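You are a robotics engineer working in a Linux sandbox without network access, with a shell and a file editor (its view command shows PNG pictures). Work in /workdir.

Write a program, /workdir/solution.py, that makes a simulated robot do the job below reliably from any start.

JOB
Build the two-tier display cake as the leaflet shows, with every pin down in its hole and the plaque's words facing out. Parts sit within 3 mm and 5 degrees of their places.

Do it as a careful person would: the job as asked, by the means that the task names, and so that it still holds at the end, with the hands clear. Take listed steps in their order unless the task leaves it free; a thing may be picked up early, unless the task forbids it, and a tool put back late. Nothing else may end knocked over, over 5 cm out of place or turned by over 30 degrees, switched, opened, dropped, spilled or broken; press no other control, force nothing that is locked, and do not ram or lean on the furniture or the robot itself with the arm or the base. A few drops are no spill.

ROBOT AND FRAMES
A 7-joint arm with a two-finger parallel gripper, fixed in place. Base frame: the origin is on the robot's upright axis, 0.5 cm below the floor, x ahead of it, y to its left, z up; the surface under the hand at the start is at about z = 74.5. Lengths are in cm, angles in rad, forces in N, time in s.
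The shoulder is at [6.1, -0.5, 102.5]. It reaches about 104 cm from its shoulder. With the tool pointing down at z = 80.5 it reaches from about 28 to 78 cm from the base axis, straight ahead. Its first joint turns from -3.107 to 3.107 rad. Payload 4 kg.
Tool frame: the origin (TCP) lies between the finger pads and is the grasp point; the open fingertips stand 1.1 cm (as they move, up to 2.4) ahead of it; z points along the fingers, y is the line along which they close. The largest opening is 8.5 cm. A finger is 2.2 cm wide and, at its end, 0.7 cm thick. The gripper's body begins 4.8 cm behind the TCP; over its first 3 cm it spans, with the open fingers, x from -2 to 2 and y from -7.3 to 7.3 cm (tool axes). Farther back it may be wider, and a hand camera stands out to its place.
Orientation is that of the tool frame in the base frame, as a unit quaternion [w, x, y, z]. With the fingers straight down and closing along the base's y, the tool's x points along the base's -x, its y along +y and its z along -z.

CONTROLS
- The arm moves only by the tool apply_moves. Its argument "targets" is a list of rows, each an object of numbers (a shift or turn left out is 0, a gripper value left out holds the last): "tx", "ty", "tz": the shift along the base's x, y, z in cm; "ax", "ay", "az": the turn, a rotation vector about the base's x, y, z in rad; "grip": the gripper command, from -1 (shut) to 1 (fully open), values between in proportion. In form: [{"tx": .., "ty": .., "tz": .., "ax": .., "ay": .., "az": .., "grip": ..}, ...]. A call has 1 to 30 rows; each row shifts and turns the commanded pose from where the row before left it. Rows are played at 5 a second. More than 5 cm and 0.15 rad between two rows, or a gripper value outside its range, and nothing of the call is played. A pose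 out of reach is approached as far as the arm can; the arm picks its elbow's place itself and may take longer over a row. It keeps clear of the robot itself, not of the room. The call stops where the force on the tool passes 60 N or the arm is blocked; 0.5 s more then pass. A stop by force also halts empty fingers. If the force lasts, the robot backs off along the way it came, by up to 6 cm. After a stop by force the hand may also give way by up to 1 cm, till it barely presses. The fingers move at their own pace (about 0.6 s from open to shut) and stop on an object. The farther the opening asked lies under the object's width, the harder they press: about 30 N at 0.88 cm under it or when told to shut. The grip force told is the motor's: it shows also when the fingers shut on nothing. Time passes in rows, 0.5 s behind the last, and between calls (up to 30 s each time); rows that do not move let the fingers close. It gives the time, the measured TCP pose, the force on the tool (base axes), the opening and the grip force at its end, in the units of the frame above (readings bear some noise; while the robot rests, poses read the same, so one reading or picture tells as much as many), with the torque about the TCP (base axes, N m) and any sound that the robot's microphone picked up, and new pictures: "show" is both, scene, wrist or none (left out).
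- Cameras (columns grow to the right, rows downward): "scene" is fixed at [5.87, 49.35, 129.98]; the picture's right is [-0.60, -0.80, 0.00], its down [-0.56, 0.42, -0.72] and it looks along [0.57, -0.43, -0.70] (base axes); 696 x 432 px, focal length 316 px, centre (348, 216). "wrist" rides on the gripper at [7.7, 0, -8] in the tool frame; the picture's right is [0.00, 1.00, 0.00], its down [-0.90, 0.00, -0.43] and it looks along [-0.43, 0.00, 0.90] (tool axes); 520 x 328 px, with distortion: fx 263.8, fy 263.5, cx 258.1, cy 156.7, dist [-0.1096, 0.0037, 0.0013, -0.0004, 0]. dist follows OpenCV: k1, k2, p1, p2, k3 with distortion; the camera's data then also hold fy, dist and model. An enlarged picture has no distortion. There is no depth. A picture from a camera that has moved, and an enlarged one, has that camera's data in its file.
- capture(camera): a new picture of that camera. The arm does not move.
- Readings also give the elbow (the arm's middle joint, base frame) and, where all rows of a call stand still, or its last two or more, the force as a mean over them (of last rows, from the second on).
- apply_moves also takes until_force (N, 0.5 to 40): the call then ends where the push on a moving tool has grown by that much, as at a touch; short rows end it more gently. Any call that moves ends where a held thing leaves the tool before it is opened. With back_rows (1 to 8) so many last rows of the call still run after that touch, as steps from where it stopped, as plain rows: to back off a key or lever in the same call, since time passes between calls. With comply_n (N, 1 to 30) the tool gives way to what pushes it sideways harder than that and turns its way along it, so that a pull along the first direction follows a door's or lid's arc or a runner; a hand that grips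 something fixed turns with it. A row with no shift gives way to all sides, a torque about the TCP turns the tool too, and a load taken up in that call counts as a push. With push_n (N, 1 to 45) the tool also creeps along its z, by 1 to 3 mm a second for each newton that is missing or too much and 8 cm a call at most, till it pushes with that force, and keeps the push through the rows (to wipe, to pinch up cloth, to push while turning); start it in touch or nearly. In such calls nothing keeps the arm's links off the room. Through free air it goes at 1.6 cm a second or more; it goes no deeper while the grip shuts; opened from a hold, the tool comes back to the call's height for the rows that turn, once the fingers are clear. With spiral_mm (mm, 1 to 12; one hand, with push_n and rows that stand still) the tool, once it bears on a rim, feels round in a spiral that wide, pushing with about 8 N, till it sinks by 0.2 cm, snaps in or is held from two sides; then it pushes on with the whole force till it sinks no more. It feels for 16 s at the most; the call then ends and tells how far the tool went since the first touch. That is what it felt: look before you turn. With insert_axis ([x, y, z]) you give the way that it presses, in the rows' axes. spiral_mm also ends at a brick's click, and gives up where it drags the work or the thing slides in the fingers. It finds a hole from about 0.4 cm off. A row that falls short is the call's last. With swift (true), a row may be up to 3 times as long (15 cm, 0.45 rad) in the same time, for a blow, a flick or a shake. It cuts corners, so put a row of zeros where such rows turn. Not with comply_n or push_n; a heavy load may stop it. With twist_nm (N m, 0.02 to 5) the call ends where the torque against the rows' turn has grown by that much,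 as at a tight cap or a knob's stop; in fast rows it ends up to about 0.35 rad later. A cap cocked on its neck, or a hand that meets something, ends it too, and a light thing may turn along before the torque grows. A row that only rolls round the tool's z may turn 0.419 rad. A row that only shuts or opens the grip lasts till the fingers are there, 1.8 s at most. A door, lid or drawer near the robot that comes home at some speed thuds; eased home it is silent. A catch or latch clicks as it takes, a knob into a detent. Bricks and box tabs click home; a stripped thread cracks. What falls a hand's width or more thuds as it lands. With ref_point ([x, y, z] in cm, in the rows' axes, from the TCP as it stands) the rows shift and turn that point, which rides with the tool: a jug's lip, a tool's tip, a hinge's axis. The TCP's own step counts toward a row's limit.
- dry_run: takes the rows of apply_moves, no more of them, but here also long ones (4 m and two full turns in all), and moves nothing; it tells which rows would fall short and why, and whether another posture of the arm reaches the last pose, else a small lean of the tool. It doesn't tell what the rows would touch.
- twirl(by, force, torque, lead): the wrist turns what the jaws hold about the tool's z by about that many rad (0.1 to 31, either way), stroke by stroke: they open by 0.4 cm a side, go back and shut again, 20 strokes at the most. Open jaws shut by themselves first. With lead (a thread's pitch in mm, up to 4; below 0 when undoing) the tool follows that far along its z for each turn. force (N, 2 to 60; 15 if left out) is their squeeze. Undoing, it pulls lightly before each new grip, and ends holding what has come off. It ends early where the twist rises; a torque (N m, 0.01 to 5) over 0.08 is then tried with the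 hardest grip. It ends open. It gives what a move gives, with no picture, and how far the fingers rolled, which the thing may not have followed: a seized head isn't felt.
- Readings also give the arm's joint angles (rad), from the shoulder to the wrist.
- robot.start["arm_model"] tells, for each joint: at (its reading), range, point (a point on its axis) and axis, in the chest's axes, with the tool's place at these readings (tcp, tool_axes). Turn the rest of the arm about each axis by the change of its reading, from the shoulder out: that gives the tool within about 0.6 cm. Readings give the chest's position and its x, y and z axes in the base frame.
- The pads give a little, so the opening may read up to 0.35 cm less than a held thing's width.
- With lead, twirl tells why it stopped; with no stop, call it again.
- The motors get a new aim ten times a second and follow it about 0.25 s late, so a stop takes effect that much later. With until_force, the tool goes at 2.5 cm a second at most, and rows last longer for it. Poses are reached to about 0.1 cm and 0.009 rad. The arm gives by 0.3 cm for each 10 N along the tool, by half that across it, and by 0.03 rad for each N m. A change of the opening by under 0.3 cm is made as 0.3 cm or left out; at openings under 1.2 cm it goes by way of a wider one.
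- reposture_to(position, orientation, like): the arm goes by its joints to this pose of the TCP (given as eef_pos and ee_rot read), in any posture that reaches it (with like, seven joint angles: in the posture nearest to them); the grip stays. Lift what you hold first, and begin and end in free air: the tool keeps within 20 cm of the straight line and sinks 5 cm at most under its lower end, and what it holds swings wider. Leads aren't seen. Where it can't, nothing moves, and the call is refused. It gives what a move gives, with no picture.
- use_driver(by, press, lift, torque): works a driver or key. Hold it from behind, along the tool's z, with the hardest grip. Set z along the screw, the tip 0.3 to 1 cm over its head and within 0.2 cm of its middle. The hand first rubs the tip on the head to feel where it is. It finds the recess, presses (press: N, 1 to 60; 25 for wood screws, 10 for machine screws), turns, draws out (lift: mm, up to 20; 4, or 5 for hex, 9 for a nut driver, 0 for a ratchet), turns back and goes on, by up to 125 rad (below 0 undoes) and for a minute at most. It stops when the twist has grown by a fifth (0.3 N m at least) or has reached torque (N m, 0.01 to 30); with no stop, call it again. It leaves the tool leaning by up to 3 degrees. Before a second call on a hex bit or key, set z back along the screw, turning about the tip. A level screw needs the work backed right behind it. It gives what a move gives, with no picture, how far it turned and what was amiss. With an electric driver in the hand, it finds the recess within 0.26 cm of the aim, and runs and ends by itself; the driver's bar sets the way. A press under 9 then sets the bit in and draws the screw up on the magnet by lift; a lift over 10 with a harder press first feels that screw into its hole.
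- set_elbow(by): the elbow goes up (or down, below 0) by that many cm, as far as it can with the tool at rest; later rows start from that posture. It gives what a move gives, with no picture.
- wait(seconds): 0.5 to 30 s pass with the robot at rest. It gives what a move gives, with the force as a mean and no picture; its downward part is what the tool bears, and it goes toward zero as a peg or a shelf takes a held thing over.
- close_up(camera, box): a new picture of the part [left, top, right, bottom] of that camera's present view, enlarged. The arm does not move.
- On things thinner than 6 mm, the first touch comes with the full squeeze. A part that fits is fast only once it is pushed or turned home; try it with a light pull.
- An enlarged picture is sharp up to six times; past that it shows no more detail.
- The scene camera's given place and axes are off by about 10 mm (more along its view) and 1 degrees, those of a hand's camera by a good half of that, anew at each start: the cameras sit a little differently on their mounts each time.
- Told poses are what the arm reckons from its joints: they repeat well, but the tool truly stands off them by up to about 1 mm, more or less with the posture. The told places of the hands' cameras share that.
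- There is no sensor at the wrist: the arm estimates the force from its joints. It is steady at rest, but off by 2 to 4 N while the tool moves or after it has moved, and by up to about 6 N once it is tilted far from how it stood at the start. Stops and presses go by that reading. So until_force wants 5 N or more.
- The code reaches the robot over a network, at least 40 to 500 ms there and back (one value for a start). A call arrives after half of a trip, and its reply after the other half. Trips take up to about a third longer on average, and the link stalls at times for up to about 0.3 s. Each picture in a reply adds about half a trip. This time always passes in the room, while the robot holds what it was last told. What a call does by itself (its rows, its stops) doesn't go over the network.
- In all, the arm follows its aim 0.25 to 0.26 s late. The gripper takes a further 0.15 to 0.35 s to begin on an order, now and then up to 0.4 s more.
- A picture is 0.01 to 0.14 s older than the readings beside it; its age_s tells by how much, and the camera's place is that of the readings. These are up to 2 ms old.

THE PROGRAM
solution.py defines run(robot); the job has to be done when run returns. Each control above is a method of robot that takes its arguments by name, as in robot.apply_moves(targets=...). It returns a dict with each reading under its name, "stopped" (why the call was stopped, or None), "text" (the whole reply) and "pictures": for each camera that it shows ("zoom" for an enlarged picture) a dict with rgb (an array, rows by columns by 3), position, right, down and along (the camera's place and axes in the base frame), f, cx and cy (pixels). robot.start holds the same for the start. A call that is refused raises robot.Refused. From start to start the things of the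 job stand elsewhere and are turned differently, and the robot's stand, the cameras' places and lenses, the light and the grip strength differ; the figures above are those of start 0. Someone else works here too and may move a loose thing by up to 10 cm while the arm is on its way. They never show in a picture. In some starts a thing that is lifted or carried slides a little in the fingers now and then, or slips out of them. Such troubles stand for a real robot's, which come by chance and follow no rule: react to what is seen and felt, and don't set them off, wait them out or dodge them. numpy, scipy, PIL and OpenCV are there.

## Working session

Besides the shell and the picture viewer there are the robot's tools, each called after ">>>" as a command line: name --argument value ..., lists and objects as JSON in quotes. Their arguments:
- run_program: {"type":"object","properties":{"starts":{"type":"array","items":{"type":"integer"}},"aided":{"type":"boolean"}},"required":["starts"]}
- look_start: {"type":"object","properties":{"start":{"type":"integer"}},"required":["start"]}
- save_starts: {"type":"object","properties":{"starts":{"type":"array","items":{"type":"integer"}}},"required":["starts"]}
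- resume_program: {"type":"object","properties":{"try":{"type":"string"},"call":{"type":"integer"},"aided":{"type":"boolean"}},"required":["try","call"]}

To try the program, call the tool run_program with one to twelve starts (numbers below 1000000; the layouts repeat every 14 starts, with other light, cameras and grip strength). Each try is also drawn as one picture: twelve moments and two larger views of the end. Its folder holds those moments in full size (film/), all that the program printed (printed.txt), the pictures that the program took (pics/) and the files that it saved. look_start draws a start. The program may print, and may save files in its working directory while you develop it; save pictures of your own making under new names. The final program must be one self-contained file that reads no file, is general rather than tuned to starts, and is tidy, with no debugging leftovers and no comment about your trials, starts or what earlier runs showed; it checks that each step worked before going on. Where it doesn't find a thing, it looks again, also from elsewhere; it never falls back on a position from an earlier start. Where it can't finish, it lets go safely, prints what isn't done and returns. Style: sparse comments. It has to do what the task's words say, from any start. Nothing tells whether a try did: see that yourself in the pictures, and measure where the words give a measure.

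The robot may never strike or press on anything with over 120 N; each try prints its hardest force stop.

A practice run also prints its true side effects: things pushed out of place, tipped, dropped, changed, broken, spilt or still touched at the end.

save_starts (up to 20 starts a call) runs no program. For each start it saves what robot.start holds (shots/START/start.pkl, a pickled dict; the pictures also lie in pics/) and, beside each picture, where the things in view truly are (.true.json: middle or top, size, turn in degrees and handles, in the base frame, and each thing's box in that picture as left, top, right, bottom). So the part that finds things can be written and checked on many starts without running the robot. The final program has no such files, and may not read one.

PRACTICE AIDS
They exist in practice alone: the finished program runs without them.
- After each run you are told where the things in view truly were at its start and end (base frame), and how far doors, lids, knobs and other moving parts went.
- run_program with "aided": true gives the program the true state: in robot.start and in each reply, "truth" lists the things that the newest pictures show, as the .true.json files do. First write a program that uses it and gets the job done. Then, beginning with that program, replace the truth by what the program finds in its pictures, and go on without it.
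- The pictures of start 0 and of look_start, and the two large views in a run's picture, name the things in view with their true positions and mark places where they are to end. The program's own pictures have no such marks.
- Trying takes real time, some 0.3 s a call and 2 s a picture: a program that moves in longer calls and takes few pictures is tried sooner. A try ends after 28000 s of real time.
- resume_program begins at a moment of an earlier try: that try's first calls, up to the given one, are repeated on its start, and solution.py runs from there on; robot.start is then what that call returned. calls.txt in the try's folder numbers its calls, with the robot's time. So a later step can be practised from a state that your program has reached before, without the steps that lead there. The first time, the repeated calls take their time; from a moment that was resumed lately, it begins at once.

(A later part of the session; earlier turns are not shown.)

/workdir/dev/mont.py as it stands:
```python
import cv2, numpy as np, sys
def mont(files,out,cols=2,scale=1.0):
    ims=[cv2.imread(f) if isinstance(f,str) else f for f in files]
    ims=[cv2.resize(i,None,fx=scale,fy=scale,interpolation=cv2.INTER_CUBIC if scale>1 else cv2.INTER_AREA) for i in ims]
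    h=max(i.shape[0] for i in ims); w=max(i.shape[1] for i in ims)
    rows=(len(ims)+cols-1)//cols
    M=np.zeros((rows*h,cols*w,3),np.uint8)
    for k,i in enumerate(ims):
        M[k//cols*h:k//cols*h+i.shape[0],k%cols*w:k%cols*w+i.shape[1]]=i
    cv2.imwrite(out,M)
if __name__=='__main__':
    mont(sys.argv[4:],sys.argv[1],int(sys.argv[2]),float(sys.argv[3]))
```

>>> run_program --starts '[174,175,176,177,178,179,180,181,182,183]'

```text
start 174: the program ran to its end; ended at 1673 s after 740 calls; force stops 0; side effects: none; picture: runs/060_start174/film.png
truly, at the start (base frame, cm): large display cake middle [45.7, 52.4, 78.8], turned 125.0 degrees; wax strawberry middle [41.8, 71.2, 76.3], turned -77.0 degrees; green melon ball middle [25.6, 48.5, 75.9], turned -36.0 degrees; orange melon ball middle [14.5, 55.7, 76.7], turned -108.0 degrees; wax strawberry middle [19.7, 83.4, 76.2], turned -168.0 degrees; green melon ball middle [11.9, 55.4, 76.7], turned -179.0 degrees; orange melon ball middle [12.1, 52.9, 76.1], turned 122.0 degrees; wax strawberry middle [27.5, 84.5, 76.2], turned 5.0 degrees; green melon ball middle [5.9, 73.5, 76.7], turned 30.0 degrees; orange melon ball middle [32.2, 49.4, 76.7], turned -24.0 degrees; cake pillar middle [31.5, 28.4, 78.0], turned 171.0 degrees; cake pillar middle [28.8, 33.1, 78.0], turned 72.0 degrees; cake pillar middle [63.8, 14.8, 78.0], turned 126.0 degrees; small display cake middle [58.7, 35.2, 79.8], turned -125.0 degrees; birthday candle middle [48.9, 11.0, 79.4], turned 128.0 degrees; birthday candle middle [41.3, 28.3, 79.4], turned 128.0 degrees
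truly, at the end (base frame, cm): large display cake middle [45.8, 52.4, 78.8], turned 125.0 degrees; wax strawberry middle [46.4, 45.3, 83.6], turned -40.0 degrees; green melon ball middle [47.6, 59.2, 83.3], turned 152.0 degrees; orange melon ball middle [41.7, 46.6, 83.3], turned -88.0 degrees; wax strawberry middle [39.3, 55.3, 83.6], turned -49.0 degrees; green melon ball middle [38.9, 50.5, 83.3], turned 3.0 degrees; orange melon ball middle [42.7, 58.8, 83.3], turned -6.0 degrees; small display cake middle [45.8, 52.4, 91.5], turned 5.0 degrees; birthday candle middle [42.1, 52.1, 94.8], turned 43.0 degrees; birthday candle middle [49.4, 52.8, 94.8], turned -152.0 degrees; birthday candle middle [43.7, 55.5, 94.8], turned -17.0 degrees; birthday candle middle [47.9, 49.4, 94.8], turned -33.0 degrees; birthday candle middle [44.2, 49.1, 94.8], turned -77.0 degrees; birthday candle middle [47.3, 55.8, 94.8], turned -33.0 degrees; birthday plaque middle [54.6, 58.6, 78.3], turned 125.0 degrees; plaque stand middle [68.2, 21.8, 76.0], turned -82.0 degrees
The cake is built.

start 175: the program ran to its end; ended at 1689 s after 857 calls; force stops 0; side effects: none; picture: runs/060_start175/film.png
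truly, at the start (base frame, cm): large display cake middle [47.2, 55.4, 77.6], turned -131.0 degrees; wax strawberry middle [22.4, 52.9, 75.1], turned -141.0 degrees; green melon ball middle [9.0, 58.4, 75.7], turned 17.0 degrees; orange melon ball middle [36.3, 45.3, 74.8], turned -35.0 degrees; wax strawberry middle [40.9, 39.5, 75.0], turned -139.0 degrees; green melon ball middle [24.6, 81.6, 75.5], turned -130.0 degrees; orange melon ball middle [19.7, 49.6, 74.8], turned -126.0 degrees; wax strawberry middle [13.4, 83.0, 75.0], turned -98.0 degrees; green melon ball middle [13.4, 72.7, 74.7], turned 105.0 degrees; orange melon ball middle [31.0, 78.9, 74.7], turned 167.0 degrees; cake pillar middle [64.4, 9.8, 76.9], turned -94.0 degrees; cake pillar middle [38.9, 29.0, 76.9], turned -80.0 degrees; cake pillar middle [71.9, 16.8, 76.9], turned 120.0 degrees; small display cake middle [67.5, 41.2, 78.7], turned -9.0 degrees; birthday candle middle [61.1, 18.6, 78.2], turned 140.0 degrees; birthday candle middle [50.0, 34.0, 78.2], turned 140.0 degrees
truly, at the end (base frame, cm): large display cake middle [47.2, 55.4, 77.6], turned -131.0 degrees; green melon ball middle [40.2, 55.5, 82.1], turned 170.0 degrees; wax strawberry middle [41.9, 60.1, 82.4], turned -26.0 degrees; orange melon ball middle [46.2, 62.5, 82.1], turned -154.0 degrees; wax strawberry middle [45.8, 48.5, 82.4], turned 59.0 degrees; green melon ball middle [50.7, 49.2, 82.1], turned -43.0 degrees; orange melon ball middle [41.7, 50.9, 82.1], turned -178.0 degrees; cake pillar middle [43.8, 54.3, 83.2], turned -106.0 degrees; small display cake middle [47.3, 55.4, 90.3], turned -12.0 degrees; birthday candle middle [44.8, 52.7, 93.7], turned 146.0 degrees; birthday candle middle [46.1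, 59.0, 93.7], turned -79.0 degrees; birthday candle middle [48.5, 51.9, 93.7], turned -22.0 degrees; birthday candle middle [43.7, 56.2, 93.7], turned -157.0 degrees; birthday candle middle [49.8, 58.2, 93.7], turned -56.0 degrees; birthday candle middle [50.9, 54.7, 93.7], turned -128.0 degrees; birthday plaque middle [39.2, 62.6, 77.1], turned -131.0 degrees
The cake is built.

start 176: the program ran to its end; ended at 1675 s after 769 calls; force stops 0; side effects: none; picture: runs/060_start176/film.png
truly, at the start (base frame, cm): large display cake middle [47.6, 39.8, 78.8], turned -38.0 degrees; green melon ball middle [39.7, 67.8, 75.9], turned -25.0 degrees; orange melon ball middle [21.8, 39.6, 75.9], turned -140.0 degrees; wax strawberry middle [29.1, 68.6, 76.2], turned 80.0 degrees; green melon ball middle [22.8, 75.4, 75.9], turned 114.0 degrees; orange melon ball middle [9.3, 62.0, 76.6], turned -75.0 degrees; wax strawberry middle [25.4, 28.6, 76.2], turned -121.0 degrees; green melon ball middle [43.3, 25.4, 76.6], turned -65.0 degrees; orange melon ball middle [7.4, 48.7, 75.9], turned -78.0 degrees; cake pillar middle [58.9, 20.3, 78.0], turned -143.0 degrees; cake pillar middle [41.2, 15.0, 78.0], turned -94.0 degrees; cake pillar middle [54.3, 23.8, 78.0], turned 179.0 degrees; small display cake middle [71.5, 30.6, 79.8], turned -28.0 degrees; birthday candle middle [64.3, 0.0, 79.4], turned 138.0 degrees; birthday candle middle [53.8, 15.8, 79.4], turned 138.0 degrees; birthday candle middle [57.2, 12.7, 79.4], turned 138.0 degrees
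truly, at the end (base frame, cm): large display cake middle [47.6, 39.8, 78.8], turned -38.0 degrees; green melon ball middle [48.0, 32.7, 83.2], turned -104.0 degrees; orange melon ball middle [52.4, 34.6, 83.2], turned -100.0 degrees; wax strawberry middle [54.7, 38.9, 83.5], turned 111.0 degrees; green melon ball middle [53.6, 43.7, 83.2], turned 135.0 degrees; orange melon ball middle [40.7, 38.3, 83.2], turned -98.0 degrees; wax strawberry middle [43.3, 34.2, 83.5], turned -140.0 degrees; green melon ball middle [41.3, 43.2, 83.2], turned -171.0 degrees; orange melon ball middle [49.8, 46.6, 83.2], turned 55.0 degrees; cake pillar middle [44.1, 40.3, 84.4], turned 114.0 degrees; cake pillar middle [49.0, 36.5, 84.4], turned -176.0 degrees; cake pillar middle [49.9, 42.7, 84.4], turned 22.0 degrees; small display cake middle [47.7, 39.8, 91.5], turned -157.0 degrees; birthday candle middle [47.3, 36.2, 94.8], turned 161.0 degrees; birthday candle middle [44.7, 42.0, 94.8], turned -18.0 degrees; birthday candle middle [50.6, 37.6, 94.8], turned 130.0 degrees
The cake is built.

start 177: the program ran to its end; ended at 1592 s after 834 calls; force stops 0; side effects: none; picture: runs/060_start177/film.png
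truly, at the start (base frame, cm): large display cake middle [53.2, 15.9, 77.2], turned -87.0 degrees; wax strawberry middle [68.6, 41.5, 74.6], turned -160.0 degrees; green melon ball middle [43.1, 54.7, 74.8], turned 80.0 degrees; orange melon ball middle [40.5, 33.0, 74.3], turned 106.0 degrees; wax strawberry middle [28.6, 36.9, 74.6], turned 102.0 degrees; green melon ball middle [42.1, 51.9, 75.1], turned -168.0 degrees; orange melon ball middle [35.6, 27.7, 74.3], turned 61.0 degrees; wax strawberry middle [35.1, 47.2, 74.6], turned -171.0 degrees; green melon ball middle [34.5, 33.0, 74.3], turned -122.0 degrees; orange melon ball middle [65.6, 36.5, 74.5], turned -84.0 degrees; cake pillar middle [32.3, -6.3, 76.4], turned 76.0 degrees; cake pillar middle [38.0, 5.9, 76.4], turned 128.0 degrees; cake pillar middle [31.8, 14.0, 76.4], turned -164.0 degrees; small display cake middle [64.3, -7.2, 78.2], turned 34.0 degrees; birthday candle middle [39.6, -23.6, 77.8], turned 91.0 degrees; birthday candle middle [44.1, -5.1, 77.8], turned 91.0 degrees
truly, at the end (base frame, cm): large display cake middle [53.2, 15.9, 77.2], turned -87.0 degrees; wax strawberry middle [46.2, 15.5, 81.9], turned 176.0 degrees; green melon ball middle [60.0, 13.8, 81.6], turned 64.0 degrees; orange melon ball middle [52.4, 8.8, 81.6], turned 109.0 degrees; wax strawberry middle [57.1, 9.9, 81.9], turned 74.0 degrees; green melon ball middle [48.1, 11.0, 81.6], turned -40.0 degrees; orange melon ball middle [59.8, 18.7, 81.6], turned 27.0 degrees; wax strawberry middle [56.4, 22.2, 81.9], turned 103.0 degrees; green melon ball middle [51.6, 22.8, 81.6], turned -140.0 degrees; orange melon ball middle [47.5, 20.2, 81.6], turned 0.0 degrees; cake pillar middle [51.6, 12.7, 82.8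], turned 172.0 degrees; cake pillar middle [51.3, 18.9, 82.8], turned 2.0 degrees; cake pillar middle [56.8, 16.1, 82.8], turned 81.0 degrees; small display cake middle [53.2, 15.9, 89.9], turned 33.0 degrees; birthday candle middle [53.0, 19.7, 93.2], turned -26.0 degrees; birthday candle middle [56.5, 14.3, 93.2], turned 154.0 degrees
The cake is built.

start 178: the program ran to its end; ended at 1518 s after 732 calls; force stops 0; side effects: none; picture: runs/060_start178/film.png
truly, at the start (base frame, cm): large display cake middle [64.1, 20.8, 78.6], turned -98.0 degrees; wax strawberry middle [38.4, 22.9, 76.0], turned 169.0 degrees; green melon ball middle [55.0, 36.2, 75.7], turned -15.0 degrees; orange melon ball middle [69.9, 41.8, 76.5], turned -5.0 degrees; wax strawberry middle [43.0, 44.5, 76.0], turned -180.0 degrees; green melon ball middle [52.2, 64.4, 76.5], turned 45.0 degrees; orange melon ball middle [44.9, 33.5, 75.7], turned -64.0 degrees; wax strawberry middle [46.7, 21.0, 76.1], turned 163.0 degrees; green melon ball middle [77.5, 52.0, 75.9], turned -84.0 degrees; orange melon ball middle [57.1, 34.9, 76.5], turned -13.0 degrees; cake pillar middle [42.8, 18.5, 77.8], turned -113.0 degrees; cake pillar middle [51.4, -28.9, 77.8], turned 35.0 degrees; cake pillar middle [47.4, 7.4, 77.8], turned -44.0 degrees; small display cake middle [68.0, -3.2, 79.6], turned 114.0 degrees; birthday candle middle [44.1, -16.4, 79.2], turned 86.0 degrees; birthday candle middle [49.9, 1.7, 79.2], turned 86.0 degrees
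truly, at the end (base frame, cm): large display cake middle [64.1, 20.8, 78.6], turned -98.0 degrees; wax strawberry middle [57.1, 21.7, 83.4], turned -55.0 degrees; green melon ball middle [63.8, 27.9, 83.1], turned 16.0 degrees; orange melon ball middle [59.4, 26.0, 83.1], turned -69.0 degrees; wax strawberry middle [68.4, 26.4, 83.4], turned -83.0 degrees; green melon ball middle [58.2, 17.0, 83.1], turned 128.0 degrees; orange melon ball middle [62.0, 14.0, 83.1], turned -17.0 degrees; wax strawberry middle [66.8, 14.3, 83.4], turned -1.0 degrees; green melon ball middle [70.4, 17.5, 83.1], turned 46.0 degrees; cake pillar middle [62.0, 17.9, 84.2], turned -91.0 degrees; cake pillar middle [62.8, 24.1, 84.2], turned 42.0 degrees; small display cake middle [64.2, 20.8, 91.3], turned 143.0 degrees; birthday candle middle [64.7, 24.4, 94.6], turned 95.0 degrees; birthday candle middle [63.8, 17.1, 94.6], turned -146.0 degrees; birthday candle middle [67.2, 18.5, 94.6], turned 153.0 degrees; birthday candle middle [61.3, 23.0, 94.6], turned 169.0 degrees
The cake is built.

start 179: the program ran to its end; ended at 1511 s after 736 calls; force stops 0; side effects: none; picture: runs/060_start179/film.png
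truly, at the start (base frame, cm): large display cake middle [48.8, 34.9, 78.5], turned 14.0 degrees; wax strawberry middle [37.5, 70.3, 75.9], turned 179.0 degrees; green melon ball middle [64.2, 52.2, 75.6], turned -126.0 degrees; orange melon ball middle [51.0, 65.2, 75.6], turned 44.0 degrees; wax strawberry middle [34.0, 44.7, 76.0], turned 152.0 degrees; green melon ball middle [62.0, 65.1, 76.4], turned -143.0 degrees; orange melon ball middle [46.2, 48.4, 76.1], turned 38.0 degrees; wax strawberry middle [29.8, 59.7, 75.9], turned -78.0 degrees; green melon ball middle [32.8, 34.9, 75.6], turned 148.0 degrees; orange melon ball middle [27.9, 57.4, 76.2], turned -46.0 degrees; cake pillar middle [56.5, -7.8, 77.7], turned 111.0 degrees; cake pillar middle [63.7, -9.0, 77.7], turned 125.0 degrees; cake pillar middle [34.3, 19.6, 77.7], turned -154.0 degrees; small display cake middle [61.6, 14.5, 79.5], turned -24.0 degrees; birthday candle middle [43.2, -5.7, 79.1], turned 103.0 degrees; birthday candle middle [43.5, 13.3, 79.1], turned 103.0 degrees
truly, at the end (base frame, cm): large display cake middle [48.8, 34.9, 78.5], turned 14.0 degrees; wax strawberry middle [50.5, 28.0, 83.3], turned 43.0 degrees; green melon ball middle [42.3, 32.0, 83.0], turned -126.0 degrees; orange melon ball middle [44.9, 40.8, 83.0], turned -65.0 degrees; wax strawberry middle [42.0, 36.9, 83.3], turned 4.0 degrees; green melon ball middle [54.6, 30.7, 83.0], turned 87.0 degrees; orange melon ball middle [55.9, 35.4, 83.0], turned 28.0 degrees; wax strawberry middle [54.0, 39.8, 83.3], turned 73.0 degrees; green melon ball middle [49.6, 41.9, 83.0], turned -177.0 degrees; orange melon ball middle [45.7, 28.6, 83.0], turned 120.0 degrees; cake pillar middle [48.0, 38.4, 84.1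], turned -109.0 degrees; cake pillar middle [46.3, 32.4, 84.1], turned -176.0 degrees; cake pillar middle [52.3, 33.9, 84.1], turned 130.0 degrees; small display cake middle [48.9, 34.9, 91.2], turned -106.0 degrees; birthday candle middle [46.4, 37.6, 94.5], turned 162.0 degrees; birthday candle middle [52.5, 35.8, 94.5], turned -172.0 degrees
The cake is built.

start 180: the program ran to its end; ended at 1281 s after 666 calls; force stops 0; side effects: none; picture: runs/060_start180/film.png
truly, at the start (base frame, cm): large display cake middle [42.6, 42.2, 77.8], turned -53.0 degrees; wax strawberry middle [19.9, 77.2, 75.2], turned -79.0 degrees; green melon ball middle [38.1, 75.1, 74.9], turned -43.0 degrees; orange melon ball middle [36.8, 55.4, 74.9], turned -164.0 degrees; wax strawberry middle [20.4, 45.5, 75.2], turned 97.0 degrees; green melon ball middle [16.4, 46.3, 75.4], turned 28.0 degrees; orange melon ball middle [0.6, 58.9, 74.9], turned -160.0 degrees; wax strawberry middle [43.5, 72.1, 75.2], turned -34.0 degrees; green melon ball middle [28.4, 41.3, 75.7], turned -61.0 degrees; orange melon ball middle [31.4, 71.2, 74.9], turned 154.0 degrees; cake pillar middle [16.5, 44.3, 77.0], turned -21.0 degrees; cake pillar middle [54.5, 24.7, 77.0], turned -60.0 degrees; cake pillar middle [42.3, 23.2, 77.0], turned -100.0 degrees; small display cake middle [67.1, 45.4, 78.8], turned -123.0 degrees; birthday candle middle [51.0, -2.0, 78.4], turned 124.0 degrees; birthday candle middle [44.7, 15.9, 78.4], turned 124.0 degrees
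truly, at the end (base frame, cm): large display cake middle [42.6, 42.2, 77.8], turned -53.0 degrees; wax strawberry middle [41.8, 49.3, 82.5], turned -35.0 degrees; green melon ball middle [49.4, 44.3, 82.2], turned 102.0 degrees; orange melon ball middle [35.5, 42.6, 82.2], turned -89.0 degrees; wax strawberry middle [37.0, 37.9, 82.5], turned -107.0 degrees; green melon ball middle [41.0, 35.3, 82.2], turned 11.0 degrees; orange melon ball middle [46.5, 48.2, 82.2], turned -70.0 degrees; wax strawberry middle [49.2, 39.4, 82.5], turned -121.0 degrees; green melon ball middle [37.4, 47.1, 82.2], turned 63.0 degrees; orange melon ball middle [45.9, 35.9, 82.2], turned -96.0 degrees; cake pillar middle [43.1, 38.7, 83.4], turned 1.0 degrees; cake pillar middle [45.5, 44.4, 83.4], turned -162.0 degrees; small display cake middle [42.6, 42.3, 90.5], turned -52.0 degrees; birthday candle middle [40.3, 45.2, 93.8], turned 19.0 degrees; birthday candle middle [46.3, 42.8, 93.8], turned -153.0 degrees; birthday candle middle [39.0, 41.8, 93.8], turned -154.0 degrees
The cake is built.

start 181: the program ran to its end; ended at 1569 s after 702 calls; force stops 0; side effects: none; picture: runs/060_start181/film.png
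truly, at the start (base frame, cm): large display cake middle [52.9, 21.7, 78.4], turned -78.0 degrees; wax strawberry middle [32.9, 56.6, 75.9], turned -107.0 degrees; green melon ball middle [30.8, 59.6, 76.0], turned 10.0 degrees; orange melon ball middle [60.1, 38.8, 76.3], turned 73.0 degrees; wax strawberry middle [35.5, 43.1, 75.9], turned 89.0 degrees; green melon ball middle [34.7, 66.0, 75.5], turned 156.0 degrees; orange melon ball middle [49.4, 35.1, 76.0], turned -177.0 degrees; wax strawberry middle [30.8, 24.4, 75.8], turned 21.0 degrees; green melon ball middle [69.8, 43.3, 75.5], turned -174.0 degrees; orange melon ball middle [28.9, 44.9, 75.5], turned 57.0 degrees; cake pillar middle [37.5, 9.2, 77.6], turned -93.0 degrees; cake pillar middle [42.2, -30.5, 77.6], turned 9.0 degrees; cake pillar middle [36.4, -1.5, 77.6], turned 61.0 degrees; small display cake middle [64.3, -1.2, 79.4], turned -163.0 degrees; birthday candle middle [49.4, -16.7, 79.0], turned 112.0 degrees; birthday candle middle [46.7, 2.1, 79.0], turned 112.0 degrees
truly, at the end (base frame, cm): large display cake middle [52.9, 21.7, 78.4], turned -78.0 degrees; wax strawberry middle [57.7, 16.4, 83.2], turned 35.0 degrees; green melon ball middle [48.5, 16.0, 82.9], turned 87.0 degrees; orange melon ball middle [46.7, 25.0, 82.9], turned -67.0 degrees; wax strawberry middle [55.1, 28.4, 83.2], turned 160.0 degrees; green melon ball middle [50.2, 28.2, 82.9], turned 152.0 degrees; orange melon ball middle [53.2, 14.6, 82.9], turned -98.0 degrees; wax strawberry middle [46.0, 20.2, 83.2], turned -123.0 degrees; green melon ball middle [59.9, 20.7, 82.9], turned -166.0 degrees; orange melon ball middle [58.9, 25.4, 82.9], turned -136.0 degrees; cake pillar middle [56.5, 22.4,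 84.0], turned -66.0 degrees; cake pillar middle [50.5, 24.3, 84.0], turned -69.0 degrees; cake pillar middle [51.8, 18.2, 84.0], turned -89.0 degrees; small display cake middle [52.9, 21.6, 91.1], turned 41.0 degrees; birthday candle middle [49.4, 22.8, 94.4], turned 49.0 degrees; birthday candle middle [52.2, 25.3, 94.4], turned 139.0 degrees
The cake is built.

start 182: the program ran to its end; ended at 1373 s after 688 calls; force stops 0; side effects: none; picture: runs/060_start182/film.png
truly, at the start (base frame, cm): large display cake middle [52.3, 22.6, 77.8], turned -81.0 degrees; wax strawberry middle [48.2, 36.3, 75.2], turned 117.0 degrees; green melon ball middle [33.0, 44.6, 75.4], turned -68.0 degrees; orange melon ball middle [33.9, 56.9, 75.1], turned -174.0 degrees; wax strawberry middle [54.6, 56.0, 75.2], turned 171.0 degrees; green melon ball middle [67.0, 45.4, 75.4], turned -117.0 degrees; orange melon ball middle [60.0, 46.1, 74.9], turned 134.0 degrees; wax strawberry middle [36.8, 24.9, 75.2], turned 91.0 degrees; green melon ball middle [48.4, 39.4, 75.7], turned -111.0 degrees; orange melon ball middle [26.6, 41.1, 74.9], turned 93.0 degrees; cake pillar middle [54.5, -26.7, 77.0], turned -32.0 degrees; cake pillar middle [55.3, -7.2, 77.0], turned -52.0 degrees; cake pillar middle [37.6, 16.7, 77.0], turned -59.0 degrees; small display cake middle [66.4, 1.1, 78.8], turned -143.0 degrees; birthday candle middle [41.1, -17.7, 78.4], turned 98.0 degrees; birthday candle middle [43.2, 1.2, 78.4], turned 98.0 degrees
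truly, at the end (base frame, cm): large display cake middle [52.3, 22.6, 77.8], turned -81.0 degrees; wax strawberry middle [54.9, 29.2, 82.5], turned -63.0 degrees; green melon ball middle [50.0, 29.3, 82.2], turned 82.0 degrees; orange melon ball middle [52.1, 15.5, 82.2], turned -50.0 degrees; wax strawberry middle [56.7, 17.0, 82.5], turned 18.0 degrees; green melon ball middle [59.2, 21.2, 82.2], turned 8.0 degrees; orange melon ball middle [46.2, 26.3, 82.2], turned 30.0 degrees; wax strawberry middle [45.3, 21.5, 82.5], turned -121.0 degrees; green melon ball middle [47.6, 17.2, 82.2], turned 139.0 degrees; orange melon ball middle [58.5, 25.9, 82.2], turned -108.0 degrees; cake pillar middle [50.0, 25.4, 83.4], turned -140.0 degrees; cake pillar middle [55.8, 23.2, 83.4], turned 46.0 degrees; cake pillar middle [51.0, 19.3, 83.4], turned 160.0 degrees; small display cake middle [52.3, 22.6, 90.5], turned 38.0 degrees; birthday candle middle [52.8, 19.0, 93.8], turned 107.0 degrees; birthday candle middle [55.7, 21.3, 93.8], turned -164.0 degrees
The cake is built.

start 183: the program ran to its end; ended at 1566 s after 681 calls; force stops 0; side effects: none; picture: runs/060_start183/film.png
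truly, at the start (base frame, cm): large display cake middle [45.1, -36.4, 77.7], turned -126.0 degrees; wax strawberry middle [49.8, 5.4, 75.1], turned -42.0 degrees; green melon ball middle [70.4, 0.2, 75.3], turned -31.0 degrees; orange melon ball middle [59.0, -32.4, 74.8], turned 113.0 degrees; wax strawberry middle [81.8, -12.3, 75.1], turned -89.0 degrees; green melon ball middle [48.1, -6.4, 74.8], turned 58.0 degrees; orange melon ball middle [20.5, -33.1, 74.8], turned 179.0 degrees; wax strawberry middle [49.7, -21.1, 75.1], turned 17.0 degrees; green melon ball middle [41.8, 0.7, 75.5], turned 49.0 degrees; orange melon ball middle [69.5, -6.9, 75.5], turned -173.0 degrees; cake pillar middle [7.9, -63.8, 74.7], turned 122.0 degrees; cake pillar middle [15.2, -73.9, 76.9], turned 106.0 degrees; cake pillar middle [8.5, -67.3, 76.9], turned 60.0 degrees; small display cake middle [47.1, -65.8, 78.7], turned -98.0 degrees; birthday candle middle [10.7, -57.8, 78.3], turned 50.0 degrees; birthday candle middle [26.1, -46.8, 78.3], turned 50.0 degrees
truly, at the end (base frame, cm): large display cake middle [45.1, -36.4, 77.7], turned -126.0 degrees; wax strawberry middle [51.5, -33.6, 82.4], turned -99.0 degrees; green melon ball middle [49.1, -42.3, 82.1], turned -25.0 degrees; orange melon ball middle [40.0, -41.3, 82.1], turned -176.0 degrees; green melon ball middle [38.0, -36.9, 82.1], turned 89.0 degrees; orange melon ball middle [51.9, -38.4, 82.1], turned 164.0 degrees; wax strawberry middle [39.3, -32.3, 82.4], turned -167.0 degrees; green melon ball middle [48.1, -30.0, 82.1], turned -37.0 degrees; orange melon ball middle [43.3, -29.6, 82.1], turned 176.0 degrees; cake pillar middle [45.5, -32.9, 83.3], turned -119.0 degrees; cake pillar middle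 [48.0, -38.6, 83.3], turned 115.0 degrees; cake pillar middle [41.8, -37.9, 83.3], turned -98.0 degrees; small display cake middle [45.1, -36.5, 90.4], turned -6.0 degrees; birthday candle middle [47.3, -33.5, 93.7], turned -46.0 degrees; birthday candle middle [41.4, -36.1, 93.7], turned -152.0 degrees; birthday candle middle [48.8, -36.8, 93.7], turned -121.0 degrees
The cake is built.
```

```bash
cd /workdir; cat dev/t_end.py; echo ------; cat dev/t_ev.py; for s in 174 175 176 177 178 179 180 181 182 183; do echo "== $s"; cat runs/060_start$s/printed.txt; ls runs/060_start$s | tr '\n' ' '; done
```

```text
import sys,glob,cv2
sys.path.insert(0,'dev')
from mont import mont
fs=[]
for d in sorted(glob.glob(f'runs/{sys.argv[1]}_start*'))[int(sys.argv[2]):int(sys.argv[3])]:
    w=sorted(glob.glob(d+'/pics/*_wrist.png'),key=lambda f:int(f.split('/')[-1].split('_')[0]))[-4:]
    for f in w:
        im=cv2.imread(f)[10:250,80:440].copy(); cv2.putText(im,d[-3:],(3,16),0,.6,(255,0,255),2); fs.append(im)
mont(fs,'dev/a.png',4,1.15)
------
import glob,cv2,sys
sys.path.insert(0,'dev')
from mont import mont
fs=[]; N=int(sys.argv[1])
for a in sys.argv[2:]:
    r,s,c=a.split('/'); c=int(c); d=f'runs/{r}_start{s}'
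    L=[l.split() for l in open(d+'/calls.txt')]
    P=[l for l in L if l[3] in('capture','close_up')]
    F=sorted(glob.glob(d+'/pics/*.png'),key=lambda f:int(f.split('/')[-1].split('_')[0]))
    F=F[len(F)-len(P):] if len(F)>=len(P) else F
    print(a,len(P),len(F),' '.join(f'{l[0]}:{l[1]}:{l[3][:3]}' for l in L[c-16:c+1]))
    k=[i for i,l in enumerate(P) if int(l[0])<=c][-1]
    for i in range(k-N+2,k+2):
        im=cv2.imread(F[i]); cv2.putText(im,f'{s} c{P[i][0]}',(3,22),0,.8,(255,0,255),2); fs.append(im)
mont(fs,'dev/a.png',N,float(__import__("os").environ.get("S",.55)))
== 174
The cake is built.
calls.txt film film.png pics printed.txt solution.py == 175
The cake is built.
calls.txt film film.png pics printed.txt solution.py == 176
The cake is built.
calls.txt film film.png pics printed.txt solution.py == 177
The cake is built.
calls.txt film film.png pics printed.txt solution.py == 178
The cake is built.
calls.txt film film.png pics printed.txt solution.py == 179
The cake is built.
calls.txt film film.png pics printed.txt solution.py == 180
The cake is built.
calls.txt film film.png pics printed.txt solution.py == 181
The cake is built.
calls.txt film film.png pics printed.txt solution.py == 182
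The cake is built.
calls.txt film film.png pics printed.txt solution.py == 183
The cake is built.
calls.txt film film.png pics printed.txt solution.py 
```

```bash
cd /workdir && head -30 runs/060_start175/calls.txt | cut -c1-250; ls runs/060_start175/film; ls runs/060_start175/pics | tail
```

```text
1 1.7 s apply_moves
2 9.8 s reposture_to
3 11.9 s apply_moves
4 12.0 s capture
5 13.9 s apply_moves
6 13.9 s capture
7 16.0 s apply_moves
8 16.1 s capture
9 17.9 s apply_moves
10 18.0 s capture
11 19.8 s apply_moves
12 19.9 s capture
13 21.9 s apply_moves
14 22.0 s capture
15 23.9 s apply_moves
16 24.0 s capture
17 25.0 s set_elbow
18 27.0 s apply_moves
19 27.1 s capture
20 29.8 s set_elbow
21 31.7 s apply_moves
22 31.8 s capture
23 34.4 s apply_moves
24 34.5 s capture
25 36.4 s apply_moves
26 36.4 s capture
27 39.0 s apply_moves
28 39.1 s capture
29 40.4 s apply_moves
30 40.4 s capture
00_0s.png
01_40s.png
02_113s.png
03_164s.png
04_266s.png
05_375s.png
06_591s.png
07_815s.png
08_1020s.png
09_1193s.png
10_1472s.png
11_1689s.png
908_zoom.json
908_zoom.png
910_wrist.json
910_wrist.png
912_wrist.json
912_wrist.png
914_wrist.json
914_wrist.png
917_wrist.json
917_wrist.png
```

```bash
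cd /workdir && python3 dev/t_end.py 060 0 5 && cp dev/a.png dev/e060a.png && python3 dev/t_end.py 060 5 10 && cp dev/a.png dev/e060b.png; ls dev | head -150 | tr '\n' ' '
```

```text
a.png all.py audit.py b.png build.sh cal14.npy cal15.npy cal17.npy cal18.npy cal20.npy e060a.png e060b.png ed.py final.sh final_039.py final_047.py final_050.py leaf.pkl lib.py lint.py mkresume.py mkscenes.py mont.py odd.py pics.py pull165.py scenes.pkl seg.sh show.py src src_bak038 st0.txt st1.txt t1.py t2.py t3.py t4.py t_bd.py t_bias.py t_board.py t_c.py t_cal.py t_col.py t_edge.py t_end.py t_ev.py t_fall.py t_fb.py t_find.py t_hand.py t_held.py t_hop.py t_hop2.py t_kin.py t_leaf.py t_leaf2.py t_leaf3.py t_leaf4.py t_leaf5.py t_lf.py t_local.py t_ly.py t_mc.py t_meas.py t_meas2.py t_mem.py t_p110.py t_p124.py t_p124b.py t_pil.py t_pin.py t_pin2.py t_plan.py t_plq.py t_r.py t_rack.py t_rk.py t_rs.py t_slide.py t_slip.py t_st.py t_stock.py t_sv.py t_v.py t_z.py x_base.py x_dev.py x_dev3.py x_drop.py x_exp.py x_run.py 
```

View /workdir/dev/e060a.png

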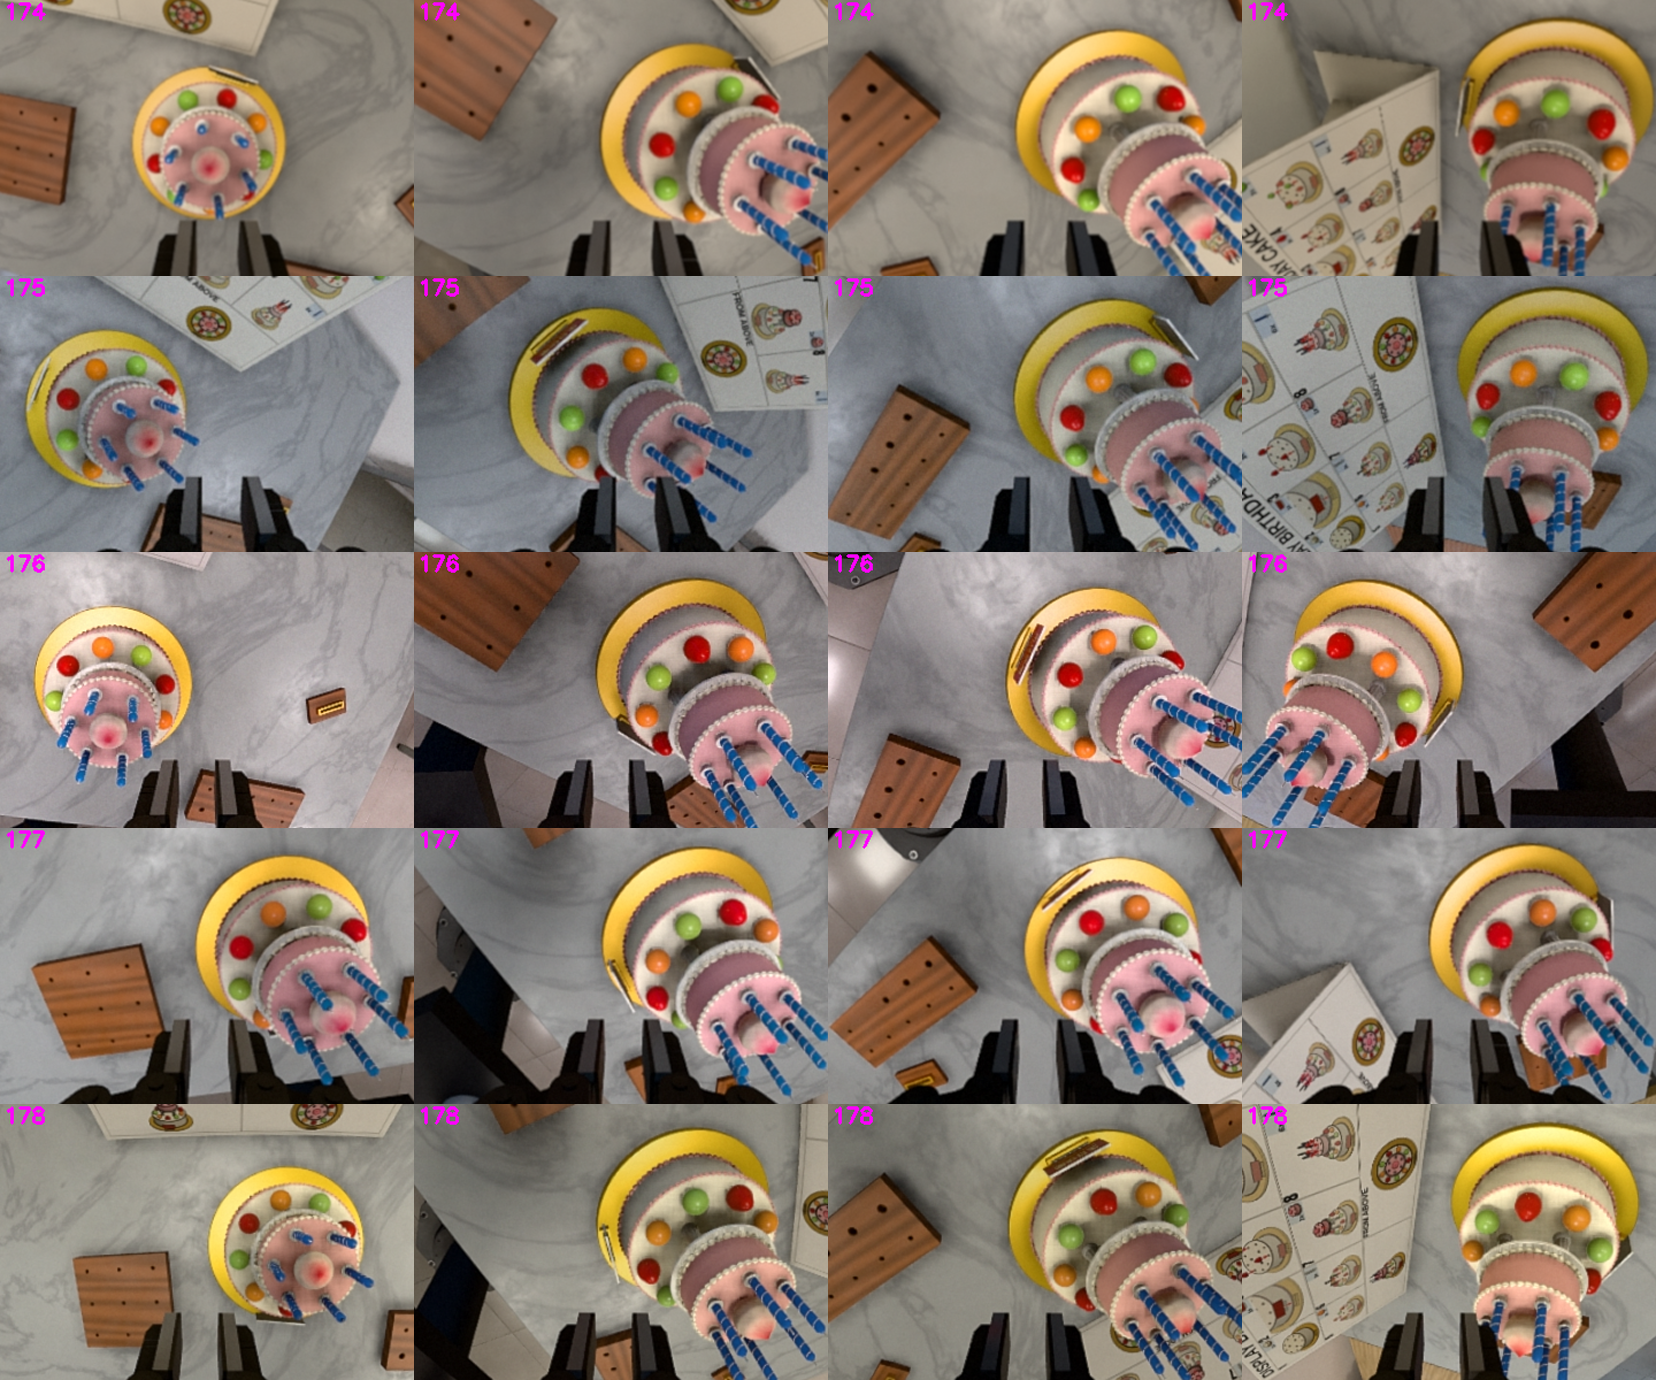

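View /workdir/dev/e060b.png

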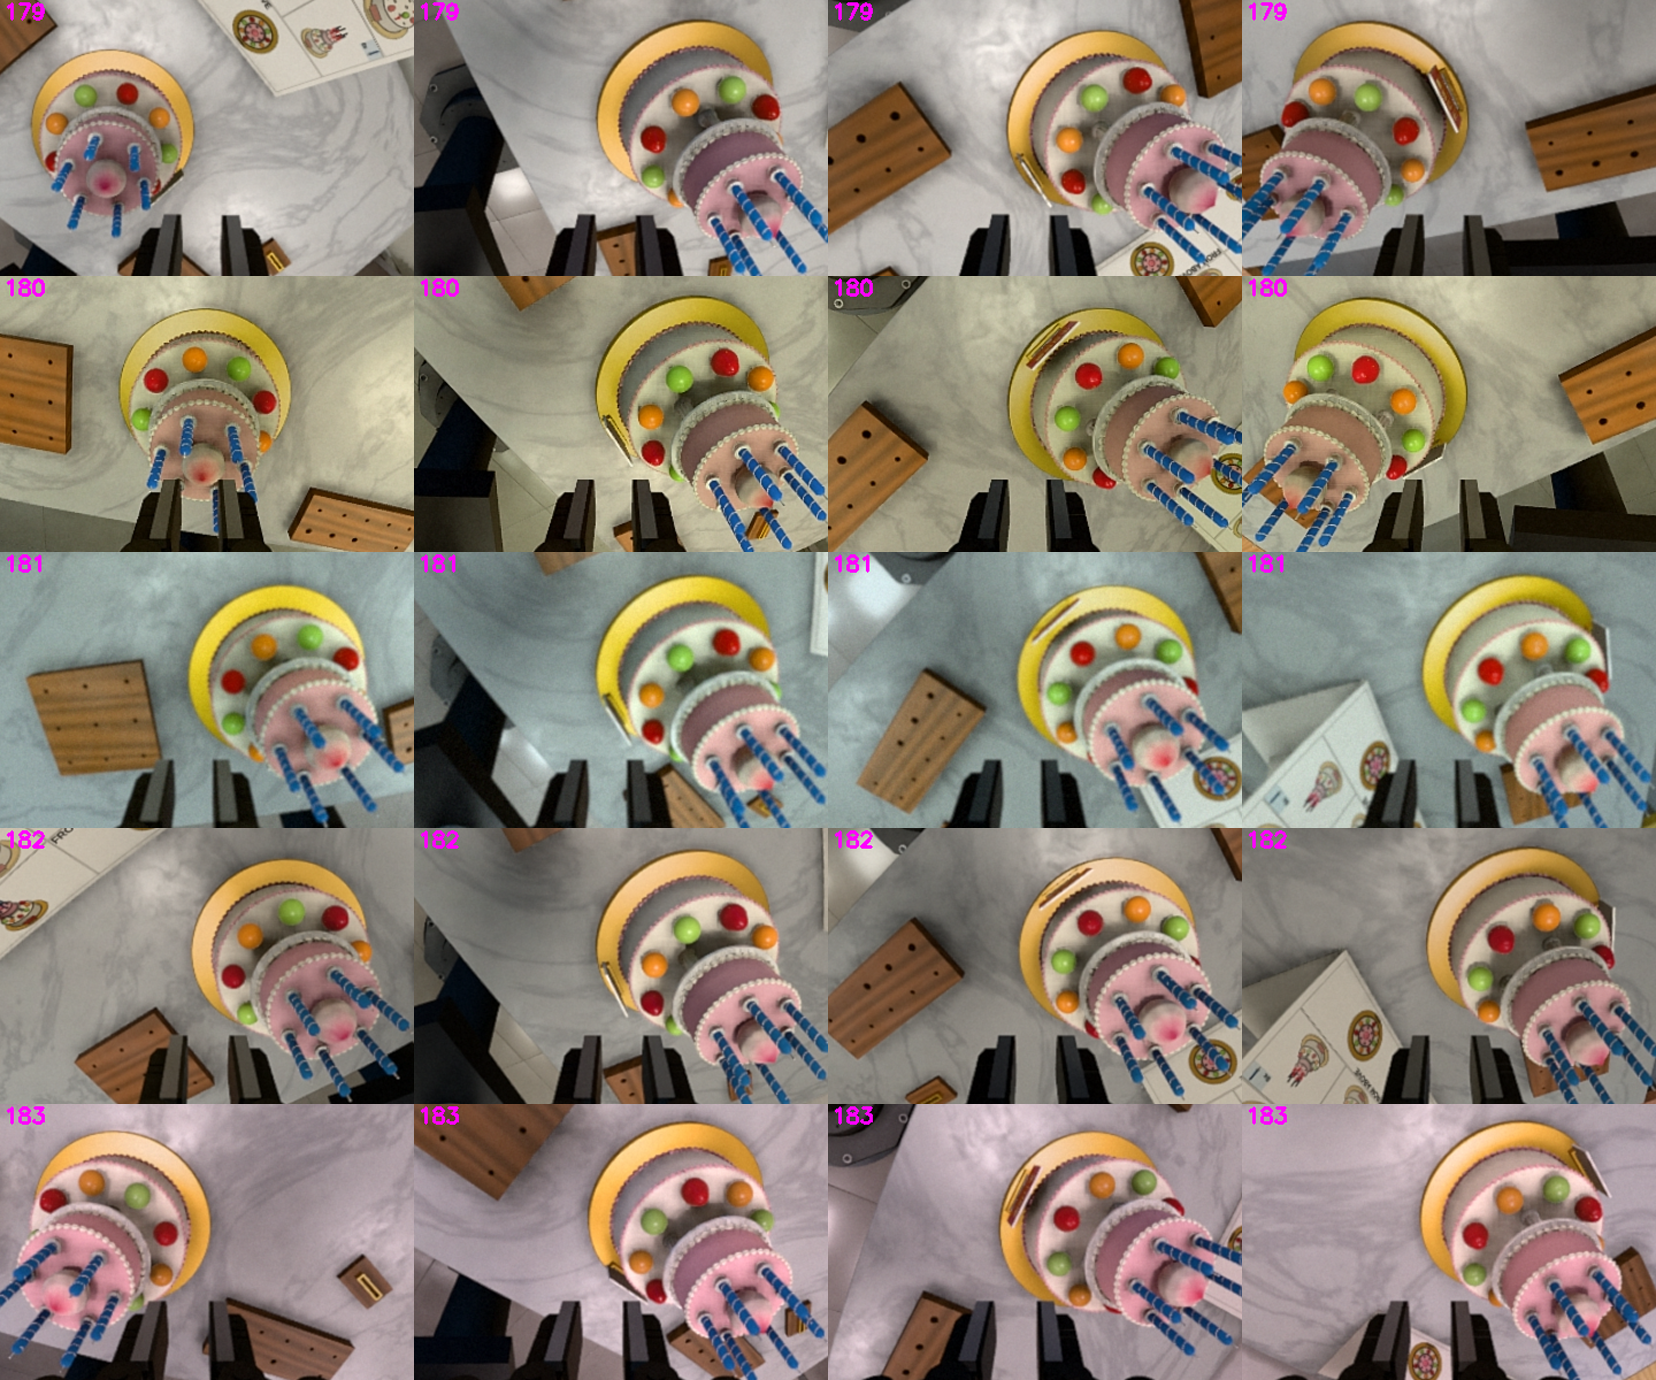

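```bash
cd /workdir && cat dev/odd.py; echo -----; cat dev/audit.py; echo -----; cat dev/t_plq.py
```

```text
import sys,re,glob,numpy as np
# lines where estimate and truth disagree
for f in sorted(glob.glob(f'/workdir/runs/{sys.argv[1]}*/out.txt')):
    for l in open(f):
        m=re.search(r'tilt ([\d.]+) <true \[([^\]]*)\] tilt (\d+)>',l)
        if m:
            d=np.array(m[2].split(),float)
            if (np.linalg.norm(d)>.3 or abs(float(m[1])-int(m[3]))>4) and np.linalg.norm(d)<2.5 and 'beside' not in l: print(f.split('/')[-2][9:],re.sub(r' +',' ',l.strip().replace(' melon ball',''))[:170])
-----
import sys,glob,re,numpy as np
for d in sorted(glob.glob(f'/workdir/runs/{sys.argv[1]}_*')):
    L=open(d+'/out.txt').read().split('\n')
    costs=[float(m[1]) for l in L if (m:=re.search(r'plan cost ([\d.]+)',l))]
    seated=[np.array(m[1].split(),float) for l in L if (m:=re.search(r'seated True.*\[([^\]]*)\]$',l))]
    S=np.array(seated)
    fel=0; worst=0
    for l in L:
        if ' felt ' in l: fel+=1
        if ' plan ' in l: fel=0
        if ' seated ' in l and 'small' not in l: worst=max(worst,fel)
    print(d.split('/')[-1],'hops',sum('HOP' in l for l in L),'NONE',sum('plan NONE' in l for l in L),'maxcost',max(costs),'notseated',sum('seated False' in l for l in L),'maxprobes',worst,
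      'xy',np.hypot(S[:,0],S[:,1]).max().round(2),'z',S[:,2].min(),S[:,2].max(),'REF',sum('REFUSED' in l for l in L),'SHORT',sum('SHORT' in l for l in L),'STOP',sum(' STOP' in l for l in L),'SOUND',sum('SOUND' in l for l in L),'SB',sum('SETBACK' in l for l in L),L[-3][:30])
-----
import sys,glob,json
sys.dont_write_bytecode=True
sys.path.insert(0,'.')
from solution import *
def pic(f):
    p=json.load(open(f[:-3]+'json')); p['rgb']=cv2.imread(f)[:,:,::-1].copy(); return p
key=lambda f:int(f.split('/')[-1].split('_')[0])
W=sorted(glob.glob('runs/057_start173/pics/*_wrist.png'),key=key)
m=Mount(); V=[View(pic(f),m) for f in W[:23]]
cake=calibrate(V,m,np.array([40.8,43.6,82.1])); print('calibrated cake',cake.p.round(2))
slot=Pose(cake.p+[0.1,-0.1,0],rot_z(rad(-144.3)))@Pose(SLOT)
Z=[View(pic(f),m) for f in sorted(glob.glob('runs/057_start173/pics/*_zoom.png'),key=key) if key(f)>230]
Z=[v for v in Z if v.sees(slot.carry(PLAQUE.body.points)).all() and dot(unit(v.origin-slot.p),slot.x)>0 and norm(v.origin-slot.p)<26]
Z=Z[:4]+[View(pic('runs/059_start173/pics/851_zoom.png'),m),View(pic(glob.glob('runs/058_start173/pics/*zoom.png')[0]),m)]
for dz in (0,0.3):
    pose,sh=fit_outline(PLAQUE,slot.shifted(dz*UP),Z,[.3,.3,.5,.05,.05,.05],sunk=True)
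    off=slot.inverse()@pose
    print(len(Z),'offset',off.p.round(2),'turn',np.degrees(rotvec(off.R)).round(1),sh.round(2))
```

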